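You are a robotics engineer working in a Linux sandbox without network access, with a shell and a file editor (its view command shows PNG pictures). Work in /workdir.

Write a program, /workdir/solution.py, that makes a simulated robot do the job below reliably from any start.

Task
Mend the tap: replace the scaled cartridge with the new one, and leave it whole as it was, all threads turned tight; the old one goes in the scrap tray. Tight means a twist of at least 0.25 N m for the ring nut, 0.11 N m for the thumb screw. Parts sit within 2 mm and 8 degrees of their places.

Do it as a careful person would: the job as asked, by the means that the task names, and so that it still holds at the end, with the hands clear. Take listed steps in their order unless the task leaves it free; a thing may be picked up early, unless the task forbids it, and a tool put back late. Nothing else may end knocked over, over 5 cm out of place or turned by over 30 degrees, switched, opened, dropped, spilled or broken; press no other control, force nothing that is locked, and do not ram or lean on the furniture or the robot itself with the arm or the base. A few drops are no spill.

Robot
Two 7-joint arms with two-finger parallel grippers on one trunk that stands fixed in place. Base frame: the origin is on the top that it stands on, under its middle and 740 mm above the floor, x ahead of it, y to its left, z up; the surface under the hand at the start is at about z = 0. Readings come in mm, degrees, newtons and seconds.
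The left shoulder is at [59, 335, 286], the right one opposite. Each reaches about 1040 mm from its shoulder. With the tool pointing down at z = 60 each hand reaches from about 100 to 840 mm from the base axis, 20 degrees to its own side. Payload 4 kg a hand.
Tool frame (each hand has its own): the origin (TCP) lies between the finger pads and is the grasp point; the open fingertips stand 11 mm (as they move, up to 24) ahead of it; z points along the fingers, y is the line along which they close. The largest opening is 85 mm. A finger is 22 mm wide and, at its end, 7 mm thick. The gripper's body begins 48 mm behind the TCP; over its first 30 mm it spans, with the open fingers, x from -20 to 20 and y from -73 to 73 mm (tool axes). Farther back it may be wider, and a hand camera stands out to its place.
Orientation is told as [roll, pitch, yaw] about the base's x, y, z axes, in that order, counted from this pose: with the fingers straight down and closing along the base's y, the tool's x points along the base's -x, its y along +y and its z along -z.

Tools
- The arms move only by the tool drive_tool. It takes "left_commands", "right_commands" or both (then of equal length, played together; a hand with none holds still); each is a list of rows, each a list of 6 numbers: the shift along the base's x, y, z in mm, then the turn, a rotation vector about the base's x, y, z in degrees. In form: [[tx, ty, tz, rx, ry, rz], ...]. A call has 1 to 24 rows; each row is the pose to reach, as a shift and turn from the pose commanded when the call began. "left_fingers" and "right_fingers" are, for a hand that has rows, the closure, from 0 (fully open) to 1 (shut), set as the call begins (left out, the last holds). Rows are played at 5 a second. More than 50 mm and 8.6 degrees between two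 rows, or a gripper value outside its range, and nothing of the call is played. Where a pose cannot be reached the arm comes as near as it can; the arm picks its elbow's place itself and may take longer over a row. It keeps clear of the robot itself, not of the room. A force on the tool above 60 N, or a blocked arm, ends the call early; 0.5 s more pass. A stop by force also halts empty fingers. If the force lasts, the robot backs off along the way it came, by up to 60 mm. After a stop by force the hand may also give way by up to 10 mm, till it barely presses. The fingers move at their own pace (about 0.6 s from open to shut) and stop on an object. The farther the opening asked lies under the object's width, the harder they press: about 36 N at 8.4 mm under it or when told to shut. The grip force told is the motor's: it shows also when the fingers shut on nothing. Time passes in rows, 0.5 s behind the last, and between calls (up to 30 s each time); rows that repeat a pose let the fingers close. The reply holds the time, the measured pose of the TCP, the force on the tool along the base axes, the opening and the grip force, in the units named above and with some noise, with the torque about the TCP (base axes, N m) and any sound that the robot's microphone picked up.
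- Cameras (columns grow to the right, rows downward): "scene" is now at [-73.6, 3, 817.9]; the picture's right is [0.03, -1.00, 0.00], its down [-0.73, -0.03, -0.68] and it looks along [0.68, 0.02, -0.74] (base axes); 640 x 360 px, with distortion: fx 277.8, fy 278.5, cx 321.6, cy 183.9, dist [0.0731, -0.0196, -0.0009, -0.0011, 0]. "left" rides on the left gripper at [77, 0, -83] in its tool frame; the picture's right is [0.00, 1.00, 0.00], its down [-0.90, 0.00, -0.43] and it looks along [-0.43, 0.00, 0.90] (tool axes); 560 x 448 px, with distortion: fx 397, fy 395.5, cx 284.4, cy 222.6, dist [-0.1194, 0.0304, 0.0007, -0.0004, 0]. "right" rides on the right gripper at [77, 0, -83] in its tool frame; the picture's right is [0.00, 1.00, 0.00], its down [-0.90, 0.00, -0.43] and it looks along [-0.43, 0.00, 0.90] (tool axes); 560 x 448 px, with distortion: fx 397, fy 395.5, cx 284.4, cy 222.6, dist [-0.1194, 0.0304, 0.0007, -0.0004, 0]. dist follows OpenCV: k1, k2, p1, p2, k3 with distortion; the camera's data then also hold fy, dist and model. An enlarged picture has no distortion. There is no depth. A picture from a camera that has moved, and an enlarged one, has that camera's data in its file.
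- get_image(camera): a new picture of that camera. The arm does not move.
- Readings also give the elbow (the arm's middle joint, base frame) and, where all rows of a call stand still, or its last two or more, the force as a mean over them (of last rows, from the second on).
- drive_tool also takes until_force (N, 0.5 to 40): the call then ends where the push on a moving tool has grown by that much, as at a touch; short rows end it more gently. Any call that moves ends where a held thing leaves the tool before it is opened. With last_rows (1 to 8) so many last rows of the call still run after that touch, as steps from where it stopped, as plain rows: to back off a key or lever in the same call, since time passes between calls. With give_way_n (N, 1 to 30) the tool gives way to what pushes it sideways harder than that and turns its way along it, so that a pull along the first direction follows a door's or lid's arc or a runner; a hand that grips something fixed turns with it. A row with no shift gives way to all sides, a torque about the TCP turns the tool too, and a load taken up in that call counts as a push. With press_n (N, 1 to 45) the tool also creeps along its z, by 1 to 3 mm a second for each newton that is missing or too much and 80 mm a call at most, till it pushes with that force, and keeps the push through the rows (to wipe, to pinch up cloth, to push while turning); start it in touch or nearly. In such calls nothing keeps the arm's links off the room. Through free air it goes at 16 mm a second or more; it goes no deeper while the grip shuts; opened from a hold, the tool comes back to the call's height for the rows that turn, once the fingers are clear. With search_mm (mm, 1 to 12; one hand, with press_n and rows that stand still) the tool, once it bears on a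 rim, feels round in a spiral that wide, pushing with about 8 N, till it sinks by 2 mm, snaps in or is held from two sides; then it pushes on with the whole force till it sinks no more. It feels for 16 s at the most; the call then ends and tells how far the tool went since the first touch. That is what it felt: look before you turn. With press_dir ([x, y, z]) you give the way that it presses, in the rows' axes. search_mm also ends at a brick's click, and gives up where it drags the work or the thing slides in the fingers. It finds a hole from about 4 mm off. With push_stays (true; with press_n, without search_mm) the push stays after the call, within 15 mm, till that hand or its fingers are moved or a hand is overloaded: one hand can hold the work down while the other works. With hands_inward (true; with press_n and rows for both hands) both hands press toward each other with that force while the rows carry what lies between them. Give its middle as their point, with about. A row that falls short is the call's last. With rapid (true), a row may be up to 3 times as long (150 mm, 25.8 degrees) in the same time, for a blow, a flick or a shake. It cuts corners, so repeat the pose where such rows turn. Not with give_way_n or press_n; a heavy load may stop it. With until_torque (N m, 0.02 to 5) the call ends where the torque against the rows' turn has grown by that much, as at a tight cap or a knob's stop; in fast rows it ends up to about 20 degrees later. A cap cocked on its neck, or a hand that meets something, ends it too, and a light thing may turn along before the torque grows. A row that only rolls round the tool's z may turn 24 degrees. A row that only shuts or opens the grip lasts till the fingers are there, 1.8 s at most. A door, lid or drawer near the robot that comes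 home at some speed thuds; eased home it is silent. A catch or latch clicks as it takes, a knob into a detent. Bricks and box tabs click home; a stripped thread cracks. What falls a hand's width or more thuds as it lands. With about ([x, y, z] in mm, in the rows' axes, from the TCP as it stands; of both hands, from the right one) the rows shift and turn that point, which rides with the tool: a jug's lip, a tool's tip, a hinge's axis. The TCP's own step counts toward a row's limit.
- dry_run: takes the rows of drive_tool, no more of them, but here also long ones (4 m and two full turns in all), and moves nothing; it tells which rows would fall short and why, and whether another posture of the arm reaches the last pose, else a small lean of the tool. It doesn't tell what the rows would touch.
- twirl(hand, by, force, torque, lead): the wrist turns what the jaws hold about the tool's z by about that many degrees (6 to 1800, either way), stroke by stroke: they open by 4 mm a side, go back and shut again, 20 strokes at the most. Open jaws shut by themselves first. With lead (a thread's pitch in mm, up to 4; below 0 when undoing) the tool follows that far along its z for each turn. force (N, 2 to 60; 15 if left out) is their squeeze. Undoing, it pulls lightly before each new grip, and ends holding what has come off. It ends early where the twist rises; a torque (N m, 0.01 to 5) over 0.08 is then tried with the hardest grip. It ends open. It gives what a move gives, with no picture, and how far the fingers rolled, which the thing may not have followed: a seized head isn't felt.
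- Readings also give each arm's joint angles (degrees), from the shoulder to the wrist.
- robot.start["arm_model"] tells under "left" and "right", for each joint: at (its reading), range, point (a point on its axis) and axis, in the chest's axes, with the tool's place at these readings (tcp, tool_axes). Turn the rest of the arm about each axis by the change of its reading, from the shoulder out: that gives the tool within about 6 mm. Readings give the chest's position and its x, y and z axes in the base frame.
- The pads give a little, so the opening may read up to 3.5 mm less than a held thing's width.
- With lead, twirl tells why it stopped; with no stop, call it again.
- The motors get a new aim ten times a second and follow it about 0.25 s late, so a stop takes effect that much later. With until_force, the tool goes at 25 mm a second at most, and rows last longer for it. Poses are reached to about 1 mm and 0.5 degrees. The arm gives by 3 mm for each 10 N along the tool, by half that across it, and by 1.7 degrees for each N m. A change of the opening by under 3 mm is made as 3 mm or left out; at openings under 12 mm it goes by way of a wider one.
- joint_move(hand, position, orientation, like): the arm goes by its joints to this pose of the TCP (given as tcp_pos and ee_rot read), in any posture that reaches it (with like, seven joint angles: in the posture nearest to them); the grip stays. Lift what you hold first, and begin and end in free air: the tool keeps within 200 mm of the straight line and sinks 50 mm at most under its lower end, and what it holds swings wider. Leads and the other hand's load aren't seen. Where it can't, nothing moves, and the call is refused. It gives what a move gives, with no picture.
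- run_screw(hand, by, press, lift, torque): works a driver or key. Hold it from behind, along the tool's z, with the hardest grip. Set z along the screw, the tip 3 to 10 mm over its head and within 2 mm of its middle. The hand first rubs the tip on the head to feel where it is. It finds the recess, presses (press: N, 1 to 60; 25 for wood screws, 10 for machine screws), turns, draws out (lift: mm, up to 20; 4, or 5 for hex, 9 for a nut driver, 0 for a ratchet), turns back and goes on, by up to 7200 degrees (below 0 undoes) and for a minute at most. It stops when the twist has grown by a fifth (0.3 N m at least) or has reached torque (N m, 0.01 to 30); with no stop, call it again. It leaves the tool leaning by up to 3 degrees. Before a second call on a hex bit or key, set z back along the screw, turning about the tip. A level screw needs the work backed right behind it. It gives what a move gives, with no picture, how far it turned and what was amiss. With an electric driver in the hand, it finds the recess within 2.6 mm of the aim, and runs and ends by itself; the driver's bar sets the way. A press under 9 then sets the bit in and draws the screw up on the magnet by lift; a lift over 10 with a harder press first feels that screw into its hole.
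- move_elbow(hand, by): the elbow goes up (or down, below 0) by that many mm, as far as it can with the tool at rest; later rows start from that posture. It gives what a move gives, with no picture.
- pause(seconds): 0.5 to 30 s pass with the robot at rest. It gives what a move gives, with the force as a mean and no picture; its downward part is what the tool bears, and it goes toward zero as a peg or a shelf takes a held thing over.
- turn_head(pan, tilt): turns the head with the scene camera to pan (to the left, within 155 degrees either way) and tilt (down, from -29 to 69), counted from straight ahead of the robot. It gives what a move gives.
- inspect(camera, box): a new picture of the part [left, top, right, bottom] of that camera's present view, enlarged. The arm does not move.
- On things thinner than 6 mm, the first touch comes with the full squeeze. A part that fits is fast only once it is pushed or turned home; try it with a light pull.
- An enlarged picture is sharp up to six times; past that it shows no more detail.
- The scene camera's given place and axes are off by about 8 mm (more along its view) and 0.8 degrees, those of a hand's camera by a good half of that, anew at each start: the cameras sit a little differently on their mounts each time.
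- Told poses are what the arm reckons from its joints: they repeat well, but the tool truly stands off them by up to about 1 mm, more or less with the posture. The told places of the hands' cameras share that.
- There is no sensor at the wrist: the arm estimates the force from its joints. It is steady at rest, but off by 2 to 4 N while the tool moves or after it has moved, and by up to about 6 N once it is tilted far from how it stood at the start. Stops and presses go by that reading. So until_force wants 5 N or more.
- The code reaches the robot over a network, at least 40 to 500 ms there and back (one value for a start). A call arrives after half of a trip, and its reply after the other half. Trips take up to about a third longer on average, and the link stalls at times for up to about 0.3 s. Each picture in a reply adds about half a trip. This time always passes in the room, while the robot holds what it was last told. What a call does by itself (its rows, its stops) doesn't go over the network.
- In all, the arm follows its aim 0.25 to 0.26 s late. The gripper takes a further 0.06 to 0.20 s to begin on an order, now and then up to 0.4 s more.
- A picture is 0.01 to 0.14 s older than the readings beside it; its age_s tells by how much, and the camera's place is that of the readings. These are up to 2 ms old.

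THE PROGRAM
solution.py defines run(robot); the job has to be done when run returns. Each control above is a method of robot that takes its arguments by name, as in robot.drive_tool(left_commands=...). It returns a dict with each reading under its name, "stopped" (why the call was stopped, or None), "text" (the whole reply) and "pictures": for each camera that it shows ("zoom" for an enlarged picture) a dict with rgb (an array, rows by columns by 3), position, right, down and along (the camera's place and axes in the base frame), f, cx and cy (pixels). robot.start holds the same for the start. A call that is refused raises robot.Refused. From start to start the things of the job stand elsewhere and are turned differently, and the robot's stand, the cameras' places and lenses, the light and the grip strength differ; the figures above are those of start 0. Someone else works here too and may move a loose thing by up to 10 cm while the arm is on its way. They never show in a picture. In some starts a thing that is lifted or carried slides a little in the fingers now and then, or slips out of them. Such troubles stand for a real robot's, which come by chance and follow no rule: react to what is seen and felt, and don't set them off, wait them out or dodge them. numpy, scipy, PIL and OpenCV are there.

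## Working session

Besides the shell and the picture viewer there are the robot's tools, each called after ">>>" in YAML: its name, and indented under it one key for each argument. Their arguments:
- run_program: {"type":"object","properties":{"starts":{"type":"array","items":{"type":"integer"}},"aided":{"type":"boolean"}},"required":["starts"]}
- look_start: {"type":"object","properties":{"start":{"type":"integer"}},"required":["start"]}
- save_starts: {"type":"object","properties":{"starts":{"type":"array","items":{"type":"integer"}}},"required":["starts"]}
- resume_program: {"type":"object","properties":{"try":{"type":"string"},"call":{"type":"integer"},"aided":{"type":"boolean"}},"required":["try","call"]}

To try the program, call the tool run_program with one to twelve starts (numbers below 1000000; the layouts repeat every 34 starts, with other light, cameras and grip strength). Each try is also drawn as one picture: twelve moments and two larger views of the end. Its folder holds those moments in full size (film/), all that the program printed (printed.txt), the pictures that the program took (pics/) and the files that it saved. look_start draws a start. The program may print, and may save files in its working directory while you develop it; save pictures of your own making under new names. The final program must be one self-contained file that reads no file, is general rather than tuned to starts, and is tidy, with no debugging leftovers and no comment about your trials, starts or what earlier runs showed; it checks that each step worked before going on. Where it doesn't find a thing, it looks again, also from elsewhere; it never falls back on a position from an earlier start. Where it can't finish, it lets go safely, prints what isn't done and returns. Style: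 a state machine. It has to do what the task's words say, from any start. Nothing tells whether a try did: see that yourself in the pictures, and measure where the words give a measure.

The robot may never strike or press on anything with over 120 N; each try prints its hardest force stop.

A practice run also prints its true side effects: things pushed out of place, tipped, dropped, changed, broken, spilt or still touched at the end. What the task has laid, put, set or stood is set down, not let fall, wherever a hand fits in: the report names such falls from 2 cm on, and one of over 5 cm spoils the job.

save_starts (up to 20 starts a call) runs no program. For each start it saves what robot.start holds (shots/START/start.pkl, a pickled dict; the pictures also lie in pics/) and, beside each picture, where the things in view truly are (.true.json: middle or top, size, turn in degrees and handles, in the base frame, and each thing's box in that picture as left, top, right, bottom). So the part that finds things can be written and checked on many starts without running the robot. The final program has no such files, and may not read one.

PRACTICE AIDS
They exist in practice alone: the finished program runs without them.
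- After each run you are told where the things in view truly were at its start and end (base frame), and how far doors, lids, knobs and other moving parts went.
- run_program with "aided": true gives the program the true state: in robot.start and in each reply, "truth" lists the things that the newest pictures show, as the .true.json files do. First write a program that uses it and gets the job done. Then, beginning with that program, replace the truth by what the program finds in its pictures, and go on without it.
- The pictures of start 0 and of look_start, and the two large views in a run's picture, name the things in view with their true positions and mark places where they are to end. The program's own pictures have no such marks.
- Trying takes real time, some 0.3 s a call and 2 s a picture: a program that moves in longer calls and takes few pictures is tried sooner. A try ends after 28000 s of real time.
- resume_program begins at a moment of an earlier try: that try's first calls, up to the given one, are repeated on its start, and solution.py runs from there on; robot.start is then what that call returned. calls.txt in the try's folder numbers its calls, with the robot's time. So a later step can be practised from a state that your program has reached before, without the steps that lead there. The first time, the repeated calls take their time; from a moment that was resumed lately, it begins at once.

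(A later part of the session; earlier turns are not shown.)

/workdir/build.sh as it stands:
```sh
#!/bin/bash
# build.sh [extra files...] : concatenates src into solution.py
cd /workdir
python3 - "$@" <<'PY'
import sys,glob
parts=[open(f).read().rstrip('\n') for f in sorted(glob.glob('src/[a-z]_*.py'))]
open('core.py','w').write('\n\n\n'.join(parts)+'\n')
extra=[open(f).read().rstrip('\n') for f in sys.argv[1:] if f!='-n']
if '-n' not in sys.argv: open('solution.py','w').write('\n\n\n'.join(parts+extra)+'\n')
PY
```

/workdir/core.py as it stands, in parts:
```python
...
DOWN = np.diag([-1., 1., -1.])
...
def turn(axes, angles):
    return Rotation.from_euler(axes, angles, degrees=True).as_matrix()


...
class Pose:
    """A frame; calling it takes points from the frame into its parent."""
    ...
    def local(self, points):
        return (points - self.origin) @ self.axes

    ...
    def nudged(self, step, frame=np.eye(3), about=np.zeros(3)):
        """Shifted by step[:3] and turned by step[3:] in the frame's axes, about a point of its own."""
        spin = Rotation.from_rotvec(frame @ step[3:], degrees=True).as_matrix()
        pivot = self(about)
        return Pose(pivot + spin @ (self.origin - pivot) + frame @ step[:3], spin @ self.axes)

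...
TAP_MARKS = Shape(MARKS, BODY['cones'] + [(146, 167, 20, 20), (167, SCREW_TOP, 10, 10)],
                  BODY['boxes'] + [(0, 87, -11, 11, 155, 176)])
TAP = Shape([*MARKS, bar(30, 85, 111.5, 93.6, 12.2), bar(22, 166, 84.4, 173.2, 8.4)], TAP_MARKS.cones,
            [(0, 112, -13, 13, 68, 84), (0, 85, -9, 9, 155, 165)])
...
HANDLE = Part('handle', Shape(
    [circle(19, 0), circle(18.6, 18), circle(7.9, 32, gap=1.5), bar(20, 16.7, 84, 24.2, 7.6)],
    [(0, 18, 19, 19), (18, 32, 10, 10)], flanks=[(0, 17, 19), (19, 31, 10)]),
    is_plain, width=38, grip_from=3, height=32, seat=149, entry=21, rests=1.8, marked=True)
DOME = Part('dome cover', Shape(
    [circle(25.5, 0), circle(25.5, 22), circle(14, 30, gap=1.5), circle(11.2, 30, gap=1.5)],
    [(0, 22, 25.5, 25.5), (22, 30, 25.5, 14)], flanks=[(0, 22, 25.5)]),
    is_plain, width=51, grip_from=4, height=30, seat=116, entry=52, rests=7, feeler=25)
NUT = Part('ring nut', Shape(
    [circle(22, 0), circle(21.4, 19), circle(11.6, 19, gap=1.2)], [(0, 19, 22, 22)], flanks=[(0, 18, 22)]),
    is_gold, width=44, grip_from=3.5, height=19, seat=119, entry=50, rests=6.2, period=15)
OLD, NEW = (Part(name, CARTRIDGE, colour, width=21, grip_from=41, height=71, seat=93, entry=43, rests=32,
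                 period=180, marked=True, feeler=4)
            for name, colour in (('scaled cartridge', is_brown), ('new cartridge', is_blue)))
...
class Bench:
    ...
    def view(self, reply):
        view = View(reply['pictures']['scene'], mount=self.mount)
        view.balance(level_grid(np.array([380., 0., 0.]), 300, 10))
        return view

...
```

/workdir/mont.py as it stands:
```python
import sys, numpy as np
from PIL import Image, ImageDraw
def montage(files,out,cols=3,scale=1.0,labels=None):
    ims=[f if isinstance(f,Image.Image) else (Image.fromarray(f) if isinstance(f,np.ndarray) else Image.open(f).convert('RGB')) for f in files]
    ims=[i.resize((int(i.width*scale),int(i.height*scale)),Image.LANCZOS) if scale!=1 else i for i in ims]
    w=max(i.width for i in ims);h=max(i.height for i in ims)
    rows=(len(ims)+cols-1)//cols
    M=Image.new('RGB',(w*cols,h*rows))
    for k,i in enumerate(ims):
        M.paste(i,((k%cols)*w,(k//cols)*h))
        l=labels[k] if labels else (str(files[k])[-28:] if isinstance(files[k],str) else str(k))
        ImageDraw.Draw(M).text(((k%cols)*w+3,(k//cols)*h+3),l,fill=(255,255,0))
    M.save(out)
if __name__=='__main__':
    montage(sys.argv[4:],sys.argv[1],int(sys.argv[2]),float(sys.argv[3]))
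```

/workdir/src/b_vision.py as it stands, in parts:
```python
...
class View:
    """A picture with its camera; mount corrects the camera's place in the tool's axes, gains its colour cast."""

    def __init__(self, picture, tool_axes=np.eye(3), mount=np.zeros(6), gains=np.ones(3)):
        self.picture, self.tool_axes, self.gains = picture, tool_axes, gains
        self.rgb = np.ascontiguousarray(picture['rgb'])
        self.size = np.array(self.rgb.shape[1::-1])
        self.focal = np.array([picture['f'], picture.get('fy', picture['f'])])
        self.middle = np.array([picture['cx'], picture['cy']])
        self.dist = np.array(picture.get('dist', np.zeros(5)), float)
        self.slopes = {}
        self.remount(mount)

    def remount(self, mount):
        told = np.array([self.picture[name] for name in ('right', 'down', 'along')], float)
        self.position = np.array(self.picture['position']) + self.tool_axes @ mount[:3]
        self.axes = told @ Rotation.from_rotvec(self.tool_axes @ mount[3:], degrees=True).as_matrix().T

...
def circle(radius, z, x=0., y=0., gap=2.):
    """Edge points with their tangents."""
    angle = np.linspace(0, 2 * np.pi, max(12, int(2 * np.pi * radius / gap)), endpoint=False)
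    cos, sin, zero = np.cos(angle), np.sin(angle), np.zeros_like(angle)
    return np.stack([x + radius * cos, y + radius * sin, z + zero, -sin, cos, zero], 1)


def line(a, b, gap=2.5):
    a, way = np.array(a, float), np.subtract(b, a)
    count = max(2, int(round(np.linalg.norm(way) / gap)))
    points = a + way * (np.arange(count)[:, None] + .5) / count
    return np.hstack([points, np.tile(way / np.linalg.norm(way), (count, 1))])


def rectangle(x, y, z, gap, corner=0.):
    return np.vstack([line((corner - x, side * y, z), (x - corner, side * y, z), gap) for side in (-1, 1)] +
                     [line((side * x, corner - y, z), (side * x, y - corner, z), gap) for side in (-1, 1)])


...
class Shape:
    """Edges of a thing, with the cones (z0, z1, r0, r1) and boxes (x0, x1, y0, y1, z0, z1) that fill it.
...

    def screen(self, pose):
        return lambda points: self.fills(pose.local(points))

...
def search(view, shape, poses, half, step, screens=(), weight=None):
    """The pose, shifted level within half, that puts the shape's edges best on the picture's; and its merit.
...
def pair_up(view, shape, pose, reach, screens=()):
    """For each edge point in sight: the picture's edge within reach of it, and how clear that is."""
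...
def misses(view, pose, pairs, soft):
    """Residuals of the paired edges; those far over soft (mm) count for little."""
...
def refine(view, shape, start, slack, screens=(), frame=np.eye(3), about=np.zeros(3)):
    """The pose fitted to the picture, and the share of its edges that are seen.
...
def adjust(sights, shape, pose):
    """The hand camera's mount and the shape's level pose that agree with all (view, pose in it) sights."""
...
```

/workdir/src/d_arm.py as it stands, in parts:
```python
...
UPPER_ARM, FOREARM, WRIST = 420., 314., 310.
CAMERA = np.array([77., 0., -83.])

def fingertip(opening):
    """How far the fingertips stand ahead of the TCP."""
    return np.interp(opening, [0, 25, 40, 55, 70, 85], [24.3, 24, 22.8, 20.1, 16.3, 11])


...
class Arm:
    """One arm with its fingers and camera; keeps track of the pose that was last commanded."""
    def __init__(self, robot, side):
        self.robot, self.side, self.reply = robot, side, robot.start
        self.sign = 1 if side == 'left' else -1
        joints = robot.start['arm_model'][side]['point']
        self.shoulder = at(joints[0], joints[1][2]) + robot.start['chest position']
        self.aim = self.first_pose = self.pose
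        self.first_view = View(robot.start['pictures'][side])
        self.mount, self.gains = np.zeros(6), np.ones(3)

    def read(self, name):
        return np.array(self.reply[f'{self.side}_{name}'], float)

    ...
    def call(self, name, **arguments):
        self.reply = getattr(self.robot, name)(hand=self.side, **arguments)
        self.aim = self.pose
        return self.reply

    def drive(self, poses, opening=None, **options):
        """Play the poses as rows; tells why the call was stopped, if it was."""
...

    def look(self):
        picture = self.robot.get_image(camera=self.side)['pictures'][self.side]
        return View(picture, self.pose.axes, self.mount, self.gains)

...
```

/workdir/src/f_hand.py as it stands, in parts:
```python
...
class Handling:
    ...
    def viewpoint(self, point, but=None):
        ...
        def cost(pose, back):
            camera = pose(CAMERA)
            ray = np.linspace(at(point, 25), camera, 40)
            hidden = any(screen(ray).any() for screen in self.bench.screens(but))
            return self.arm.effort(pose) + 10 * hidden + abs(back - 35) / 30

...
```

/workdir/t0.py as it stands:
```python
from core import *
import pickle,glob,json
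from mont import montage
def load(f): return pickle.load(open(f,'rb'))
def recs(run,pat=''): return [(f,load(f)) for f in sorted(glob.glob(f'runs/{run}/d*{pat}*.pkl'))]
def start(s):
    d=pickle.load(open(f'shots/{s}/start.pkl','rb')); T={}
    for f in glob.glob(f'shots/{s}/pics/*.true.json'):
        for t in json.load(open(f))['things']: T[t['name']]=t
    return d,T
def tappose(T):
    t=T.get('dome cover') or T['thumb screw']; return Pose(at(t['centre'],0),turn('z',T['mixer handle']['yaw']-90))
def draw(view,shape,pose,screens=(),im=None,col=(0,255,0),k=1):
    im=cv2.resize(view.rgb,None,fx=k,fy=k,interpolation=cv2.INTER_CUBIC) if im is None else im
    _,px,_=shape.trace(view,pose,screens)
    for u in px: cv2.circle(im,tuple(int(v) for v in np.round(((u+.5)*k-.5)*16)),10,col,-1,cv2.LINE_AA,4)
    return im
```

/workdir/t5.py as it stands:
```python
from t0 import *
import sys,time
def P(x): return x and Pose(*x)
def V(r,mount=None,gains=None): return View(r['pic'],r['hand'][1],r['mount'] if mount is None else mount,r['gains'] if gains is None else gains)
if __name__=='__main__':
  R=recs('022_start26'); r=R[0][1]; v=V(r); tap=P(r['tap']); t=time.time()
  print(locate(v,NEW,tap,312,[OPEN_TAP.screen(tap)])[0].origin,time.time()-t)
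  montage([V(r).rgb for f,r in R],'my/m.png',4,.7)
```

```bash
cd /workdir && cat > t6.py <<'EOF'
from t5 import *
PARTS={p.name:p for p in (HANDLE,DOME,NUT,OLD,NEW)}
if __name__=='__main__':
  ims=[];L=[]
  for run in ('023_start26','023_start2','023_start0'):
    for f,r in recs(run):
        if r['cam']=='scene': continue
        h=P(r['hand']); p=r['pic']
        if r['kind']=='get_image' or r['part']:
            print(f[-14:],r['state'][:22],np.round(h.local(np.array(p['position'])),2),np.round(h.axes.T@p['right'],4))
        if r['part'] and r['kind']=='inspect' and run=='023_start26':
            v=V(r); ims.append(draw(v,PARTS[r['part']].shape,h@P(r['held']))); L.append(r['state'])
  montage(ims,'my/m.png',3,1,labels=L)
EOF
python3 t6.py
```

```text
art26/d001.pkl calibrate [ 76.95  -0.45 -83.54] [ 1.1e-03  1.0e+00 -2.0e-04]
art26/d003.pkl calibrate [ 76.95  -0.95 -83.44] [1.3e-03 1.0e+00 1.0e-04]
art26/d005.pkl calibrate [ 76.85  -0.5  -83.43] [8.e-04 1.e+00 6.e-04]
art26/d007.pkl calibrate [ 77.16   0.36 -83.67] [ 4.e-04  1.e+00 -2.e-04]
art26/d009.pkl calibrate [ 76.83  -0.59 -83.57] [1.6e-03 1.0e+00 3.0e-04]
art26/d011.pkl calibrate [ 7.662e+01 -1.000e-02 -8.367e+01] [1.7e-03 1.0e+00 8.0e-04]
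art26/d013.pkl park the handle [ 76.7   -0.43 -83.4 ] [3.0e-04 1.0e+00 1.2e-03]
art26/d015.pkl park the dome cover [ 77.03  -0.36 -83.43] [0.0016 1.     0.0011]
art26/d017.pkl park the ring nut [ 77.15  -0.22 -83.57] [ 7.0e-04  1.0e+00 -1.1e-03]
art26/d020.pkl scrap the scaled cartr [ 76.56  -0.68 -83.37] [0.002  1.0001 0.0011]
art26/d021.pkl scrap the scaled cartr [ 7.658e+01 -5.000e-02 -8.347e+01] [6.0e-04 1.0e+00 1.8e-03]
art26/d023.pkl fetch the new cartridg [ 7.693e+01 -3.000e-02 -8.313e+01] [6.e-04 1.e+00 9.e-04]
art26/d027.pkl put on the new cartrid [ 77.41   0.09 -83.66] [ 3.0e-04  1.0e+00 -1.3e-03]
art26/d028.pkl push home the new cart [ 76.97  -0.69 -83.38] [1.5e-03 1.0e+00 1.0e-04]
tart2/d001.pkl calibrate [ 77.3    0.27 -82.6 ] [3.0e-04 1.0e+00 1.2e-03]
tart2/d003.pkl calibrate [ 77.5    0.43 -82.5 ] [2.e-04 1.e+00 5.e-04]
tart2/d005.pkl calibrate [ 7.755e+01  1.000e-02 -8.276e+01] [-4.e-04  1.e+00 -2.e-04]
tart2/d007.pkl calibrate [ 76.85   0.81 -82.5 ] [-0.  1.  0.]
tart2/d009.pkl calibrate [ 7.727e+01  5.000e-02 -8.260e+01] [2.e-04 1.e+00 1.e-04]
tart2/d011.pkl calibrate [ 76.61  -0.56 -82.7 ] [-2.000e-04  9.999e-01 -0.000e+00]
tart2/d013.pkl park the handle [ 77.37   0.3  -83.01] [-0.      1.      0.0015]
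tart2/d015.pkl park the dome cover [ 7.714e+01  4.000e-02 -8.297e+01] [-2.e-04  1.e+00  1.e-04]
tart2/d017.pkl park the ring nut [ 77.43  -0.29 -82.87] [1.0e-04 1.0e+00 1.4e-03]
tart2/d020.pkl scrap the scaled cartr [ 77.31  -0.93 -82.86] [1.1e-03 1.0e+00 4.0e-04]
tart2/d021.pkl scrap the scaled cartr [ 77.06  -0.49 -82.86] [7.000e-04 9.999e-01 1.000e-03]
tart2/d023.pkl fetch the new cartridg [ 7.72e+01  8.00e-02 -8.29e+01] [-5.e-04  1.e+00  5.e-04]
tart2/d027.pkl put on the new cartrid [ 77.21   0.56 -82.7 ] [-1.e-04  1.e+00 -8.e-04]
tart2/d028.pkl fetch the ring nut [ 77.09  -0.52 -82.73] [1.4e-03 1.0e+00 7.0e-04]
tart2/d032.pkl put on the ring nut [ 7.723e+01 -2.000e-02 -8.267e+01] [-5.e-04  1.e+00 -1.e-04]
tart2/d033.pkl fetch the dome cover [ 77.45  -0.15 -82.96] [-1.e-04  1.e+00  7.e-04]
tart0/d001.pkl calibrate [ 76.6  -0.4 -83.5] [-2.0e-04  1.0e+00 -2.6e-03]
tart0/d003.pkl calibrate [ 76.74  -0.63 -83.37] [ 0.0014  1.     -0.0026]
tart0/d005.pkl calibrate [ 76.55  -0.55 -83.57] [ 0.      1.     -0.0017]
tart0/d007.pkl calibrate [ 77.3   -0.27 -83.2 ] [-1.0e-04  1.0e+00 -1.1e-03]
tart0/d009.pkl calibrate [ 76.31  -0.17 -83.47] [ 0.001   1.     -0.0013]
tart0/d011.pkl calibrate [ 77.19   0.51 -83.3 ] [0.002  1.     0.0017]
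tart0/d013.pkl park the handle [ 76.83  -0.25 -83.64] [ 1.e-04  1.e+00 -9.e-04]
tart0/d015.pkl park the dome cover [ 7.655e+01 -6.000e-02 -8.347e+01] [ 4.0e-04  1.0e+00 -1.2e-03]
tart0/d017.pkl park the ring nut [ 7.676e+01  1.000e-02 -8.367e+01] [ 7.e-04  1.e+00 -8.e-04]
tart0/d020.pkl scrap the scaled cartr [ 76.84  -0.38 -83.41] [9.e-04 1.e+00 8.e-04]
tart0/d021.pkl scrap the scaled cartr [ 76.83  -0.1  -83.82] [3.0000e-04 1.0001e+00 3.0000e-04]
tart0/d023.pkl fetch the new cartridg [ 7.663e+01 -3.000e-02 -8.397e+01] [0.001 1.    0.   ]
tart0/d027.pkl put on the new cartrid [ 76.52  -0.2  -83.07] [ 8.000e-04  9.999e-01 -1.600e-03]
tart0/d028.pkl fetch the ring nut [ 76.65   0.1  -83.61] [ 1.900e-03  9.999e-01 -3.000e-04]
tart0/d032.pkl put on the ring nut [ 76.61   0.14 -83.83] [-5.e-04  1.e+00 -2.e-04]
tart0/d033.pkl fetch the dome cover [ 76.55  -0.24 -83.7 ] [ 7.0e-04  1.0e+00 -1.3e-03]
tart0/d037.pkl put on the dome cover [ 7.657e+01  3.000e-02 -8.403e+01] [ 4.e-04  1.e+00 -1.e-03]
tart0/d039.pkl fetch the handle [ 76.54  -0.31 -82.77] [ 0.0018  1.     -0.0013]
tart0/d043.pkl put on the handle [ 76.71   0.29 -83.27] [-4.0e-04  1.0e+00 -1.8e-03]
tart0/d044.pkl tighten the thumb scre [ 76.59   0.53 -83.4 ] [2.0000e-04 1.0001e+00 1.4000e-03]
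```

View /workdir/my/m.png

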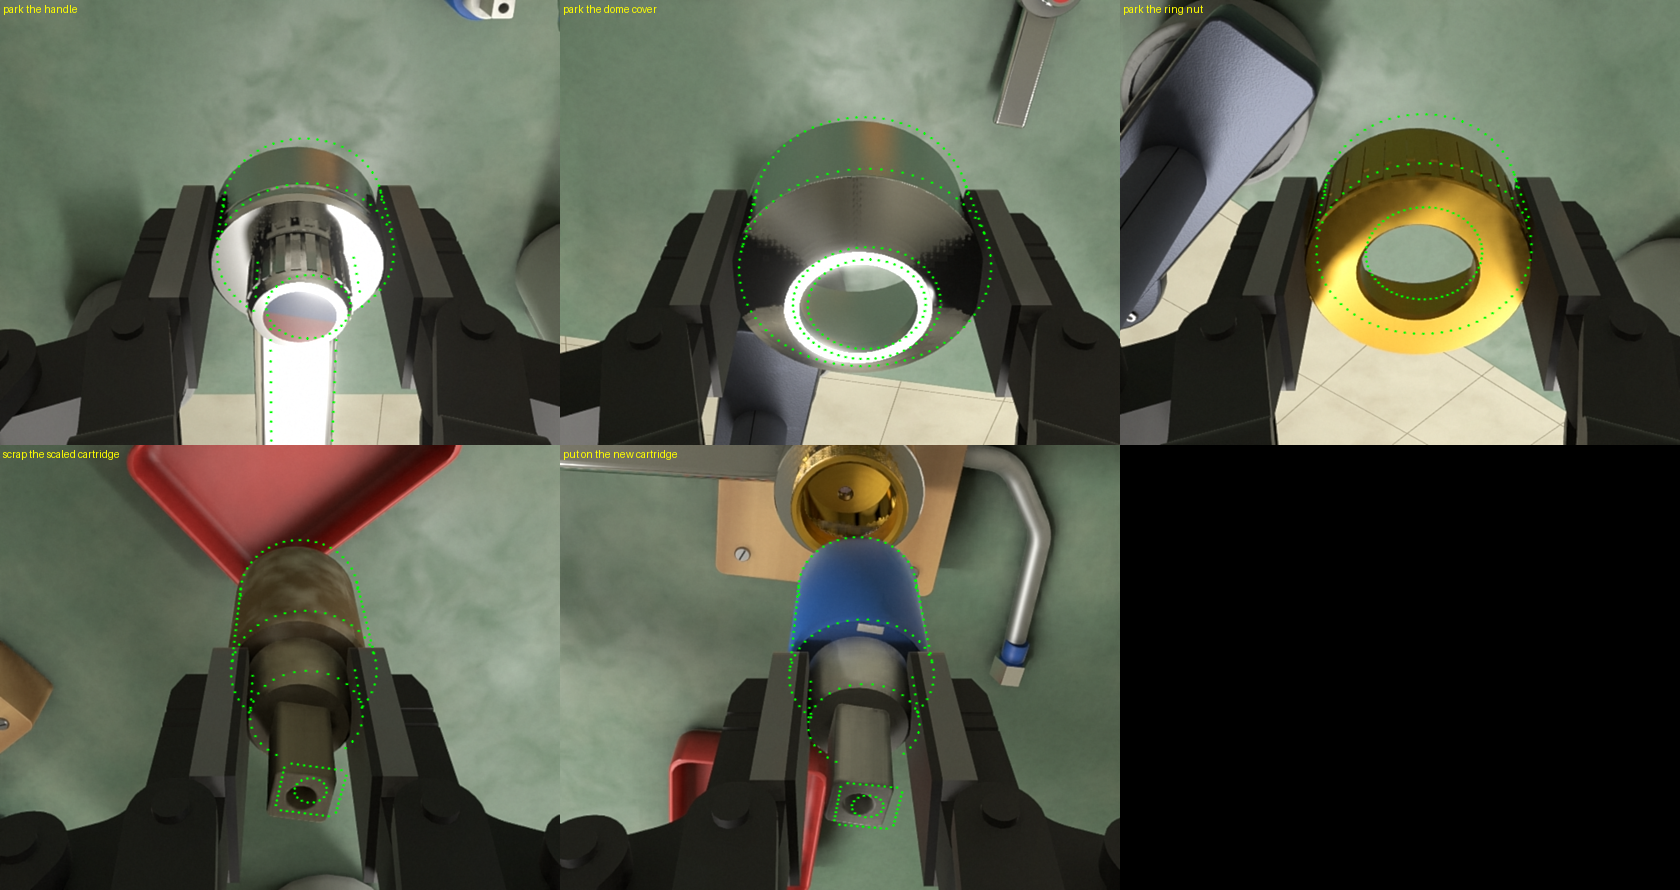

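```bash
cd /workdir && cat > t7.py <<'EOF'
from t6 import *
def pads(w,tip=None,half=11,thick=7,length=37.5):
    tip=fingertip(w) if tip is None else tip; E=[]
    for s in(-1,1):
        a,b=s*w/2,s*(w/2+thick)
        E+=[line((half,a,tip),(half,a,tip-length),1.5),line((half,b,tip),(half,b,tip-length),1.5),line((half,a,tip),(half,b,tip),1),line((half,a,tip-length),(half,b,tip-length),1),line((half,a,tip),(-half,a,tip),1.5),line((-half,a,tip),(-half,a,tip-length),1.5)]
    return Shape(E)
if __name__=='__main__':
  ims=[];L=[]
  for run,n in (('023_start26',1),('023_start0',1),('023_start0',30),('023_start0',26)):
    r=load(f'runs/{run}/d{n:03d}.pkl'); v=V(r); im=draw(v,pads(r['width']),P(r['hand']),k=2); ims.append(im[300:]); L.append(r['state'])
  montage(ims,'my/m.png',2,.85,labels=L)
EOF
python3 t7.py
```

```text
(no output)
```

View /workdir/my/m.png

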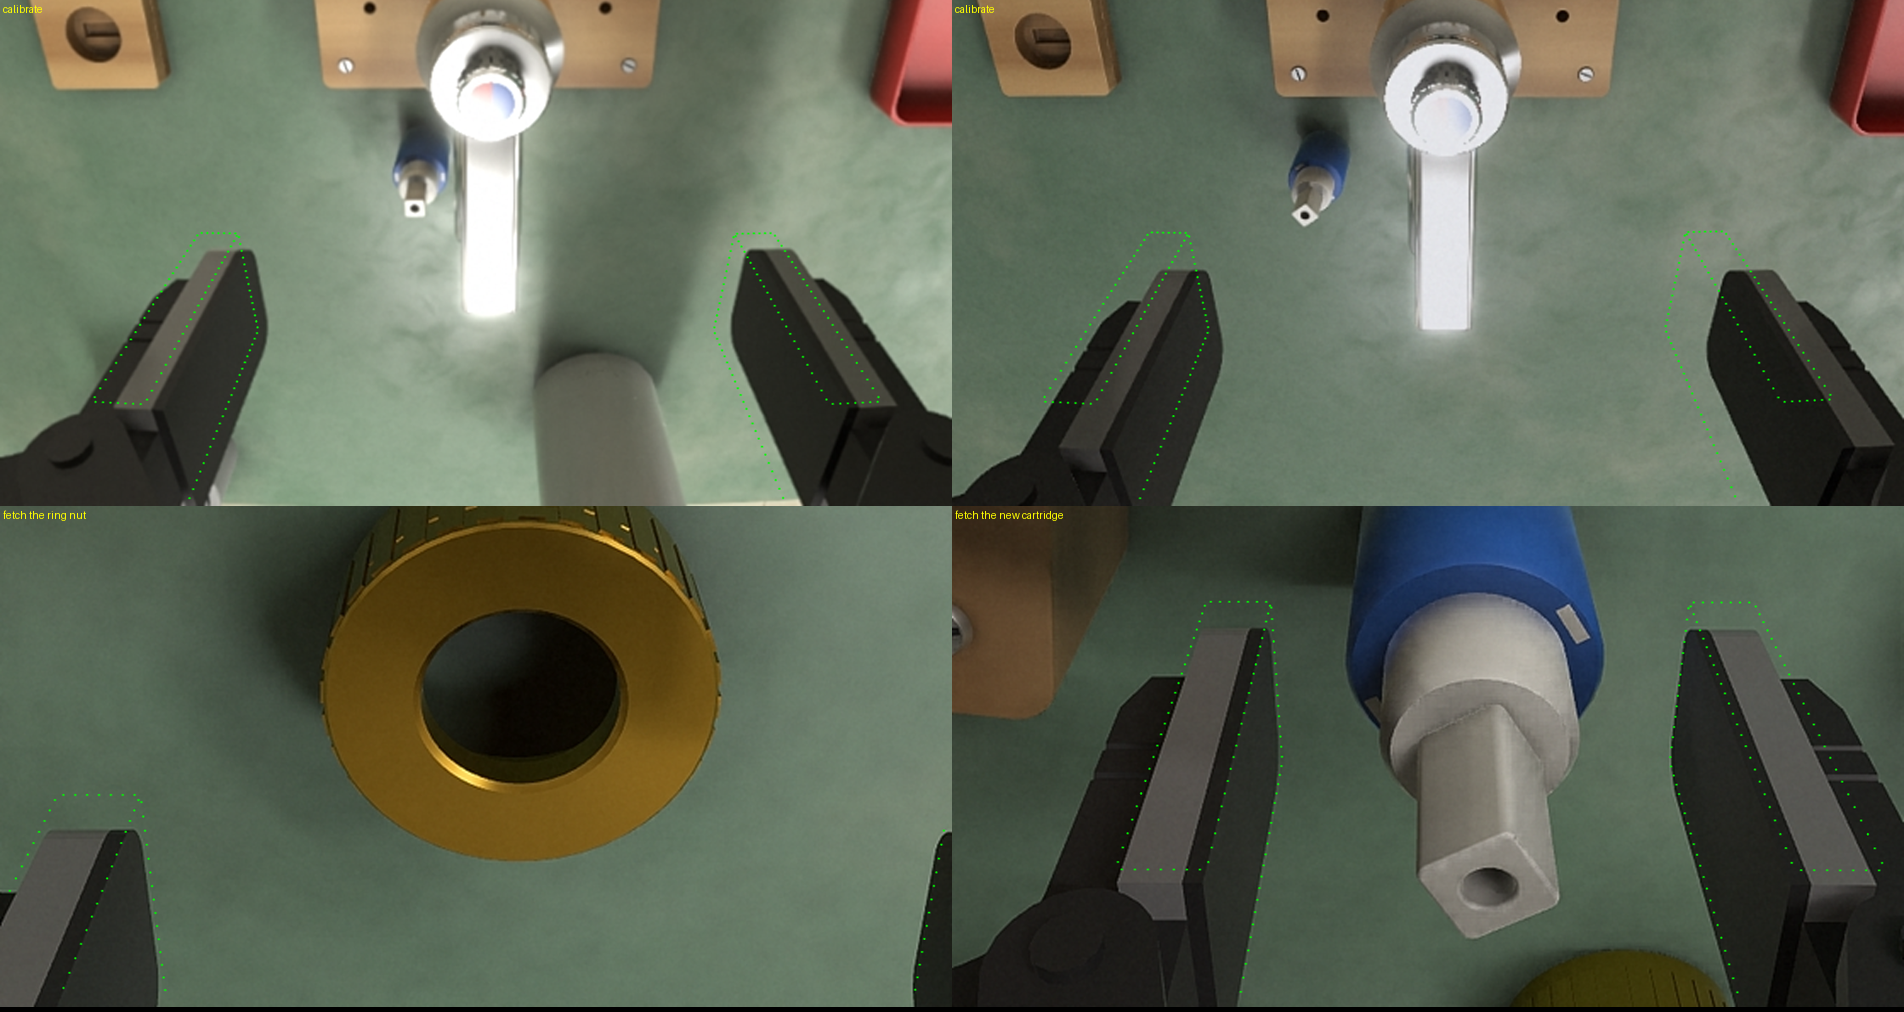

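```bash
cd /workdir && cat > t8.py <<'EOF'
from t0 import *
for side in ('left','right'):
    X=[]
    for s in range(34):
        d,T=start(s); p=d['pictures'][side]; h=Pose(d[side+'_tcp_pos'],turn('xyz',d[side+'_ee_rot'])@DOWN)
        A=h.axes.T@np.array([p['right'],p['down'],p['along']]).T
        X.append(np.r_[h.local(np.array(p['position'])),Rotation.from_matrix(A).as_euler('zyx',degrees=True),p['f'],p['fy'],p['cx'],p['cy']])
    X=np.array(X); print(side,np.round(X.mean(0),2),np.round(X.std(0),2))
print(p.keys(),p['position'],p['right'])
EOF
python3 t8.py; cat > t9.py <<'EOF'
from t7 import *
r=load('runs/023_start0/d026.pkl'); v=V(r)
a=cv2.resize(v.rgb[170:445,60:200],None,fx=4,fy=4,interpolation=cv2.INTER_CUBIC)
r=load('runs/023_start2/d026.pkl'); v=V(r)
b=cv2.resize(v.rgb[120:395,60:200],None,fx=4,fy=4,interpolation=cv2.INTER_CUBIC)
r=load('runs/023_start26/d027.pkl'); v=V(r)
c=cv2.resize(v.rgb[170:445,160:300],None,fx=4,fy=4,interpolation=cv2.INTER_CUBIC)
montage([np.clip(x*1.8,0,255).astype(np.uint8) for x in (a,b,c)],'my/m.png',3,1)
EOF
python3 t9.py
```

```text
left [ 7.673e+01  7.000e-02 -8.277e+01  9.000e+01 -2.549e+01  0.000e+00
  3.970e+02  3.955e+02  2.844e+02  2.226e+02] [0.42 0.39 0.11 0.06 0.05 0.07 0.   0.   0.   0.  ]
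right [ 7.688e+01  1.300e-01 -8.329e+01  9.000e+01 -2.549e+01 -1.000e-02
  3.970e+02  3.955e+02  2.844e+02  2.226e+02] [0.69 0.34 0.62 0.06 0.05 0.07 0.   0.   0.   0.  ]
dict_keys(['position', 'right', 'down', 'along', 'f', 'cx', 'cy', 'fy', 'dist', 'model', 'age_s', 'rgb']) [ 282.6 -552.   425.5] [0.0015 1.     0.0011]
```

View /workdir/my/m.png

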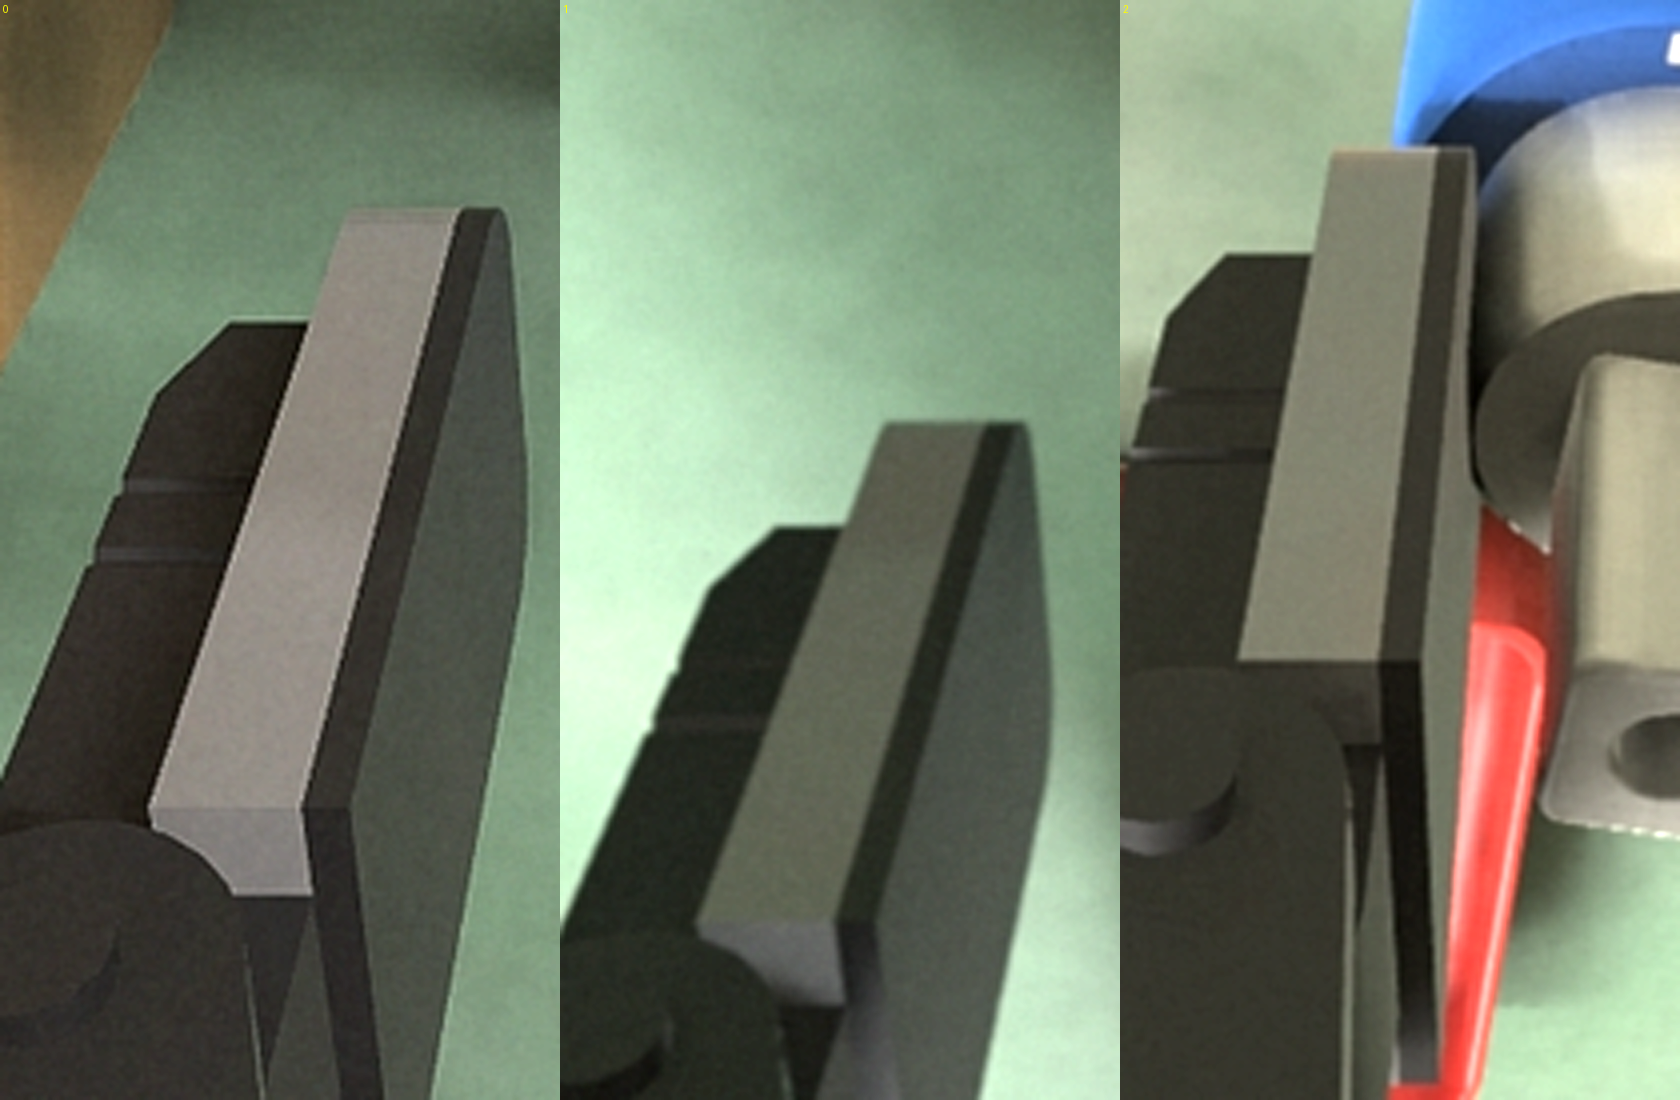

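```bash
cd /workdir && cat > t8.py <<'EOF'
from t5 import *
np.set_printoptions(suppress=True,linewidth=200)
for run in ('023_start26','023_start0','023_start2'):
  R=[r for f,r in recs(run) if r['cam']!='scene']
  for a,b in list(zip(R[0:12:2],R[1:12:2]))[:3]:
    A=lambda r:np.array([r['pic'][k] for k in('right','down','along')]).T
    print(np.round(np.array(a['pic']['position'])-b['pic']['position'],2),np.round(Rotation.from_matrix(A(a)@A(b).T).as_rotvec(degrees=True),3),a['pic'].get('age_s'))
  D=np.array([np.array(r['pic']['position'])-P(r['hand'])([76.8,0,-83]) for r in R]); print(run,'base-frame offset',D.mean(0).round(2),D.std(0).round(2))
  D=np.array([P(r['hand']).local(np.array(r['pic']['position'])) for r in R]); print('   tool-frame',D.mean(0).round(2),D.std(0).round(2))
  D=np.array([Rotation.from_matrix(P(r['hand']).axes.T@A(r)).as_euler('zyx',degrees=True) for r in R]); print('   rot',D.mean(0).round(2),D.std(0).round(2))
EOF
python3 t8.py
```

```text
[ 0.   0.  -0.2] [-0.004  0.02  -0.005] 0.115
[ 0.  -0.2 -0.2] [ 0.016  0.02  -0.009] 0.111
[0.  0.3 0. ] [-0.042 -0.002  0.025] 0.113
023_start26 base-frame offset [0.1  0.45 0.48] [0.19 0.26 0.2 ]
   tool-frame [ 76.95  -0.3  -83.49] [0.23 0.39 0.21]
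   rot [ 89.94 -25.45  -0.02] [0.05 0.05 0.06]
[ 0.   0.1 -0.3] [-0.013  0.028  0.006] 0.054
[ 0.2 -0.1 -0.2] [ 0.013  0.023 -0.005] 0.049
[-0.3  0.1  0.1] [ 0.013 -0.036 -0.   ] 0.025
023_start0 base-frame offset [-0.29 -0.09  0.48] [0.21 0.23 0.26]
   tool-frame [ 76.68  -0.1  -83.49] [0.25 0.31 0.25]
   rot [ 89.95 -25.44  -0.07] [0.05 0.06 0.06]
[ 0.  -0.1 -0.3] [ 0.013  0.045 -0.009] 0.107
[ 0.  -0.3 -0.1] [ 0.038  0.008 -0.021] 0.107
[-0.1  0.3  0. ] [-0.034 -0.008  0.035] 0.085
023_start2 base-frame offset [ 0.59 -0.14 -0.27] [0.19 0.16 0.17]
   tool-frame [ 77.21  -0.05 -82.74] [0.26 0.45 0.17]
   rot [ 89.98 -25.47   0.02] [0.05 0.05 0.04]
```

```bash
cd /workdir && python3 - <<'EOF'
p='src/b_vision.py'; s=open(p).read()
s=s.replace('''    """A picture with its camera; mount corrects the camera's place in the tool's axes, gains its colour cast."""

    def __init__(self, picture, tool_axes=np.eye(3), mount=np.zeros(6), gains=np.ones(3)):
        self.picture, self.tool_axes, self.gains = picture, tool_axes, gains
''','''    """A picture with its camera; mount corrects the camera's place in the hand's axes, gains its colour cast."""

    def __init__(self, picture, hand=Pose(np.zeros(3)), mount=np.zeros(6), gains=np.ones(3)):
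        self.picture, self.hand, self.gains = picture, hand, gains
''')
s=s.replace("self.tool_axes @ mount","self.hand.axes @ mount")
open(p,'w').write(s)
p='src/d_arm.py'; s=open(p).read()
s=s.replace("CAMERA = np.array([77., 0., -83.])","CAMERA = Pose([77, 0, -83], turn('zy', [90, -25.47]))")
a=s.index('    def look('); b=s.index('    def screen(')
s=s[:a]+'''    def view(self, picture):
        """The picture with its camera, placed by the tool's reading."""
        axes = np.array([picture[name] for name in ('right', 'down', 'along')]).T @ CAMERA.axes.T
        hand = Pose(self.read('tcp_pos'), axes)
        return View(dict(picture, position=hand(CAMERA.origin)), hand, self.mount, self.gains)

    def look(self):
        return self.view(self.robot.get_image(camera=self.side)['pictures'][self.side])

    def zoom(self, centre, half):
        """An enlarged picture of so many mm round a point."""
        box = self.first_view.box(self.first_view.hand(self.pose.local(centre)), half)
        return self.view(self.robot.inspect(camera=self.side, box=box)['pictures']['zoom'])

'''+s[b:]
s=s.replace('''        self.aim = self.first_pose = self.pose
        self.first_view = View(robot.start['pictures'][side])
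        self.mount, self.gains = np.zeros(6), np.ones(3)
''','''        self.aim = self.pose
        self.mount, self.gains = np.zeros(6), np.ones(3)
        self.first_view = self.view(robot.start['pictures'][side])
''')
open(p,'w').write(s)
p='src/f_hand.py'; s=open(p).read()
s=s.replace("pose(CAMERA)","pose(CAMERA.origin)")
open(p,'w').write(s)
EOF
./build.sh -n
cat > t5.py <<'EOF'
from t0 import *
import sys,time
np.set_printoptions(suppress=True,linewidth=200)
PARTS={p.name:p for p in (HANDLE,DOME,NUT,OLD,NEW)}
def P(x): return x and Pose(*x)
def HV(pic,pos,mount=np.zeros(6),gains=np.ones(3)):
    hand=Pose(pos,np.array([pic[n] for n in('right','down','along')]).T@CAMERA.axes.T)
    return View(dict(pic,position=hand(CAMERA.origin)),hand,mount,gains)
def V(r,mount=None,gains=None): return HV(r['pic'],r['hand'][0],r['mount'] if mount is None else mount,r['gains'] if gains is None else gains)
def screen(hand,opening):
    class A: pose=hand
    A.opening=opening; return Arm.screen(A)
EOF
cat > c1.py <<'EOF'
from t5 import *
def pads(g):
    d0,yb,yo,tip,bot,far=g; E=[]
    for s in(-1,1):
        a,b,c=s*(42.5+d0),s*(42.5+yb),s*(42.5+yo)
        e=[line((11,s*44,7),(11,s*44,-25),1.5),line((11,s*50,7),(11,s*50,-25),1.5),line((11,s*44,9),(11,s*49.5,9),.7),line((-11,s*42.5,6),(-11,s*42.5,-15),1.5),line((5,s*42.5,11),(-5,s*42.5,11),1.5)]
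        e[0][:,1]=b; e[1][:,1]=c; e[2][:,2]=tip; e[3][:,1]=a; e[4][:,1]=a; e[4][:,2]=far; E+=e
    return np.vstack(E)
def marks(g):
    zs,rs,rb,zb,hx,hy,sx,sy,W,L,rh=g
    def c(r,z,x,y,r0,gap): e=circle(r0,z,0,0,gap); e[:,:2]=e[:,:2]*r/r0+[x,y]; return e
    a=rectangle(55,85,36,5,8); a[:,0]*=W/55; a[:,1]*=L/85
    return np.vstack([a,c(rs,zs,0,0,7.9,1.2)]+[c(rb,zb,i*sx,j*sy,3.3,1.5) for i in(-1,1) for j in(-1,1)]+[c(rh,36,hx,j*hy,2.7,1.2) for j in(-1,1)])
def caldata(run):
    out=[]
    if run.startswith('017'):
        for f,r in recs(run,'_cal'):
            T=r['truth']; tap=tappose(load(f'runs/{run}/d001_scene.pkl')['truth']|T)
            out+=[(HV(r[k],r['pos']),k=='full') for k in('full','zoom')]
    else:
        for f,r in recs(run):
            if r['state']=='calibrate': out.append((V(r,np.zeros(6)),r['kind']=='get_image')); tap=P(r['tap'])
        tap=P(recs(run)[len(out)][1]['tap'])
    return out,tap
if __name__=='__main__':
    runs=sys.argv[1:]; D=[]; x0=[]
    for run in runs:
        views,tap=caldata(run); sights=[]
        for v,full in views:
            sc=[screen(v.hand,85)]
            seen,_=search(v,TAP,[tap],10,1,sc); seen,sh=refine(v,TAP_MARKS,seen,[3,3,3,1,1,2],sc); sights.append((v,seen))
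        m,t=adjust(sights,TAP_MARKS,tap); D.append((views,t)); x0+=[*m,0,0,0]; print(run,m.round(2),t.origin.round(2),round(t.yaw,2))
    x=np.r_[[0,1.7,7.5,9.,-26,11],[181,7.9,3.3,37.3,12,58,42,72,55,85,2.7],x0]; n=17; g0=x[:n].copy()
    for it,reach in enumerate((2,1.2,.8,.6,.5)):
        SP=Shape([pads(x[:6])]); SM=Shape([marks(x[6:n])],TAP_MARKS.cones,TAP_MARKS.boxes); M=[]
        for k,(views,tap) in enumerate(D):
            y=x[n+9*k:n+9*k+9]; t=tap.nudged(np.r_[y[6:8],0,0,0,y[8]])
            for v,full in views:
                v.remount(y[:6])
                for S,pose,w in [(SM,t,0)]+[(SP,v.hand,1)]*full:
                    if w and it==0: pose,_=search(v,S,[pose],3,.25); pose,_=refine(v,S,pose,[1,1,1,0,0,0])
                    m=pair_up(v,S,pose,.8 if w and it==0 else reach,[screen(v.hand,85)] if not w else []); idx=[np.argmin(np.linalg.norm(S.edges[:,:3]-q,axis=1)) for q in m[0]]; M.append((k,v,w,idx,m))
        def res(x):
            E=[marks(x[6:n])[:,:3],pads(x[:6])[:,:3]]; out=[(x[6]-181)*100,(x[15]-85)*100]
            for k,v,w,idx,m in M:
                y=x[n+9*k:n+9*k+9]; v.remount(y[:6]); p=v.hand if w else D[k][1].nudged(np.r_[y[6:8],0,0,0,y[8]])
                out.append(misses(v,p,(E[w][idx],*m[1:]),reach/1.5))
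            return np.hstack(out)
        x=least_squares(res,x,max_nfev=8).x; print(x[:6].round(2),x[6:n].round(2))
    for k,run in enumerate(runs): print(run,x[n+9*k:n+9*k+9].round(2))
    pickle.dump({r:(x[n+9*k:n+9*k+6],(lambda p:(p.origin,p.axes))(D[k][1].nudged(np.r_[x[n+9*k+6:n+9*k+8],0,0,0,x[n+9*k+8]]))) for k,r in enumerate(runs)},open('my/mounts.pkl','wb'))
    ims=[draw(v,Shape([pads(x[:6])]),v.hand,k=2)[380:] for views,t in D for v,f in views[:1]]
    montage(ims,'my/m.png',2,.85)
EOF
time python3 c1.py 023_start0 023_start2 023_start26 017_start3 017_start12 017_start26 017_start2
```

```text
023_start0 [-1.   -5.82  5.35 -0.05  0.32  0.1 ] [601.05  29.78  -0.13] -90.24
023_start2 [ 3.27 -2.46 -3.23  0.05 -0.07  0.42] [380.14 249.71  -0.03] 179.94
023_start26 [ 2.72 -3.87  0.02 -0.19 -0.24  0.05] [ 380.74 -250.1    -0.03] -180.0
017_start3 [ 2.01  0.58 -3.93 -0.01 -0.52  0.01] [598.81  30.1    0.  ] -89.77
017_start12 [-1.49  1.19 -2.08 -0.06 -0.15 -0.01] [499.96  29.65   0.  ] -89.39
017_start26 [ 1.4  -1.3  -0.36  0.28  0.01  0.05] [ 380.76 -249.91    0.  ] -179.99
017_start2 [ 2.68 -3.05 -3.59  0.05  0.07 -0.02] [380.26 249.78   0.  ] -179.61
[   0.69    2.26    7.48    8.46 6839.84   11.75] [181.     7.8    3.45  37.35  12.06  58.07  42.06  72.13  55.    85.     2.69]
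[    0.74     2.34     7.55     8.56 82122.59    11.81] [181.     7.46   3.41  37.39  12.03  58.07  42.06  72.16  55.01  85.     2.7 ]
[      0.56       2.07       7.25       7.99 6898325.32      11.4 ] [181.     7.05   3.35  37.53  12.04  58.05  42.05  72.13  54.99  84.99   2.71]
[4.60000000e-01 1.94000000e+00 7.11000000e+00 7.80000000e+00 6.20849279e+08 1.12900000e+01] [181.01   6.93   3.33  37.56  12.04  58.03  42.03  72.1   54.96  84.98   2.72]
[4.50000000e-01 1.93000000e+00 7.09000000e+00 7.78000000e+00 5.83598322e+10 1.12800000e+01] [181.01   6.92   3.32  37.55  12.04  58.03  42.03  72.1   54.96  84.98   2.72]
023_start0 [ 0.62 -4.69  6.01  0.18 -0.01  0.12 -0.18 -0.02  0.03]
023_start2 [ 1.93 -1.27 -3.92  0.25  0.18  0.45 -0.04  0.01  0.01]
023_start26 [ 0.81 -2.76 -0.52  0.02  0.11  0.04 -0.04  0.04  0.02]
017_start3 [ 0.97  0.09 -4.3  -0.11 -0.32  0.02  0.11  0.03 -0.02]
017_start12 [-0.08  0.44 -1.87 -0.31 -0.41  0.47  0.02 -0.01 -0.5 ]
017_start26 [ 0.8  -2.65 -0.61  0.01  0.12  0.09 -0.07 -0.09 -0.06]
017_start2 [ 1.87 -1.32 -4.09  0.27  0.22  0.4  -0.07  0.05 -0.4 ]
real	0m55.905s
user	1m6.099s
sys	0m0.968s
```

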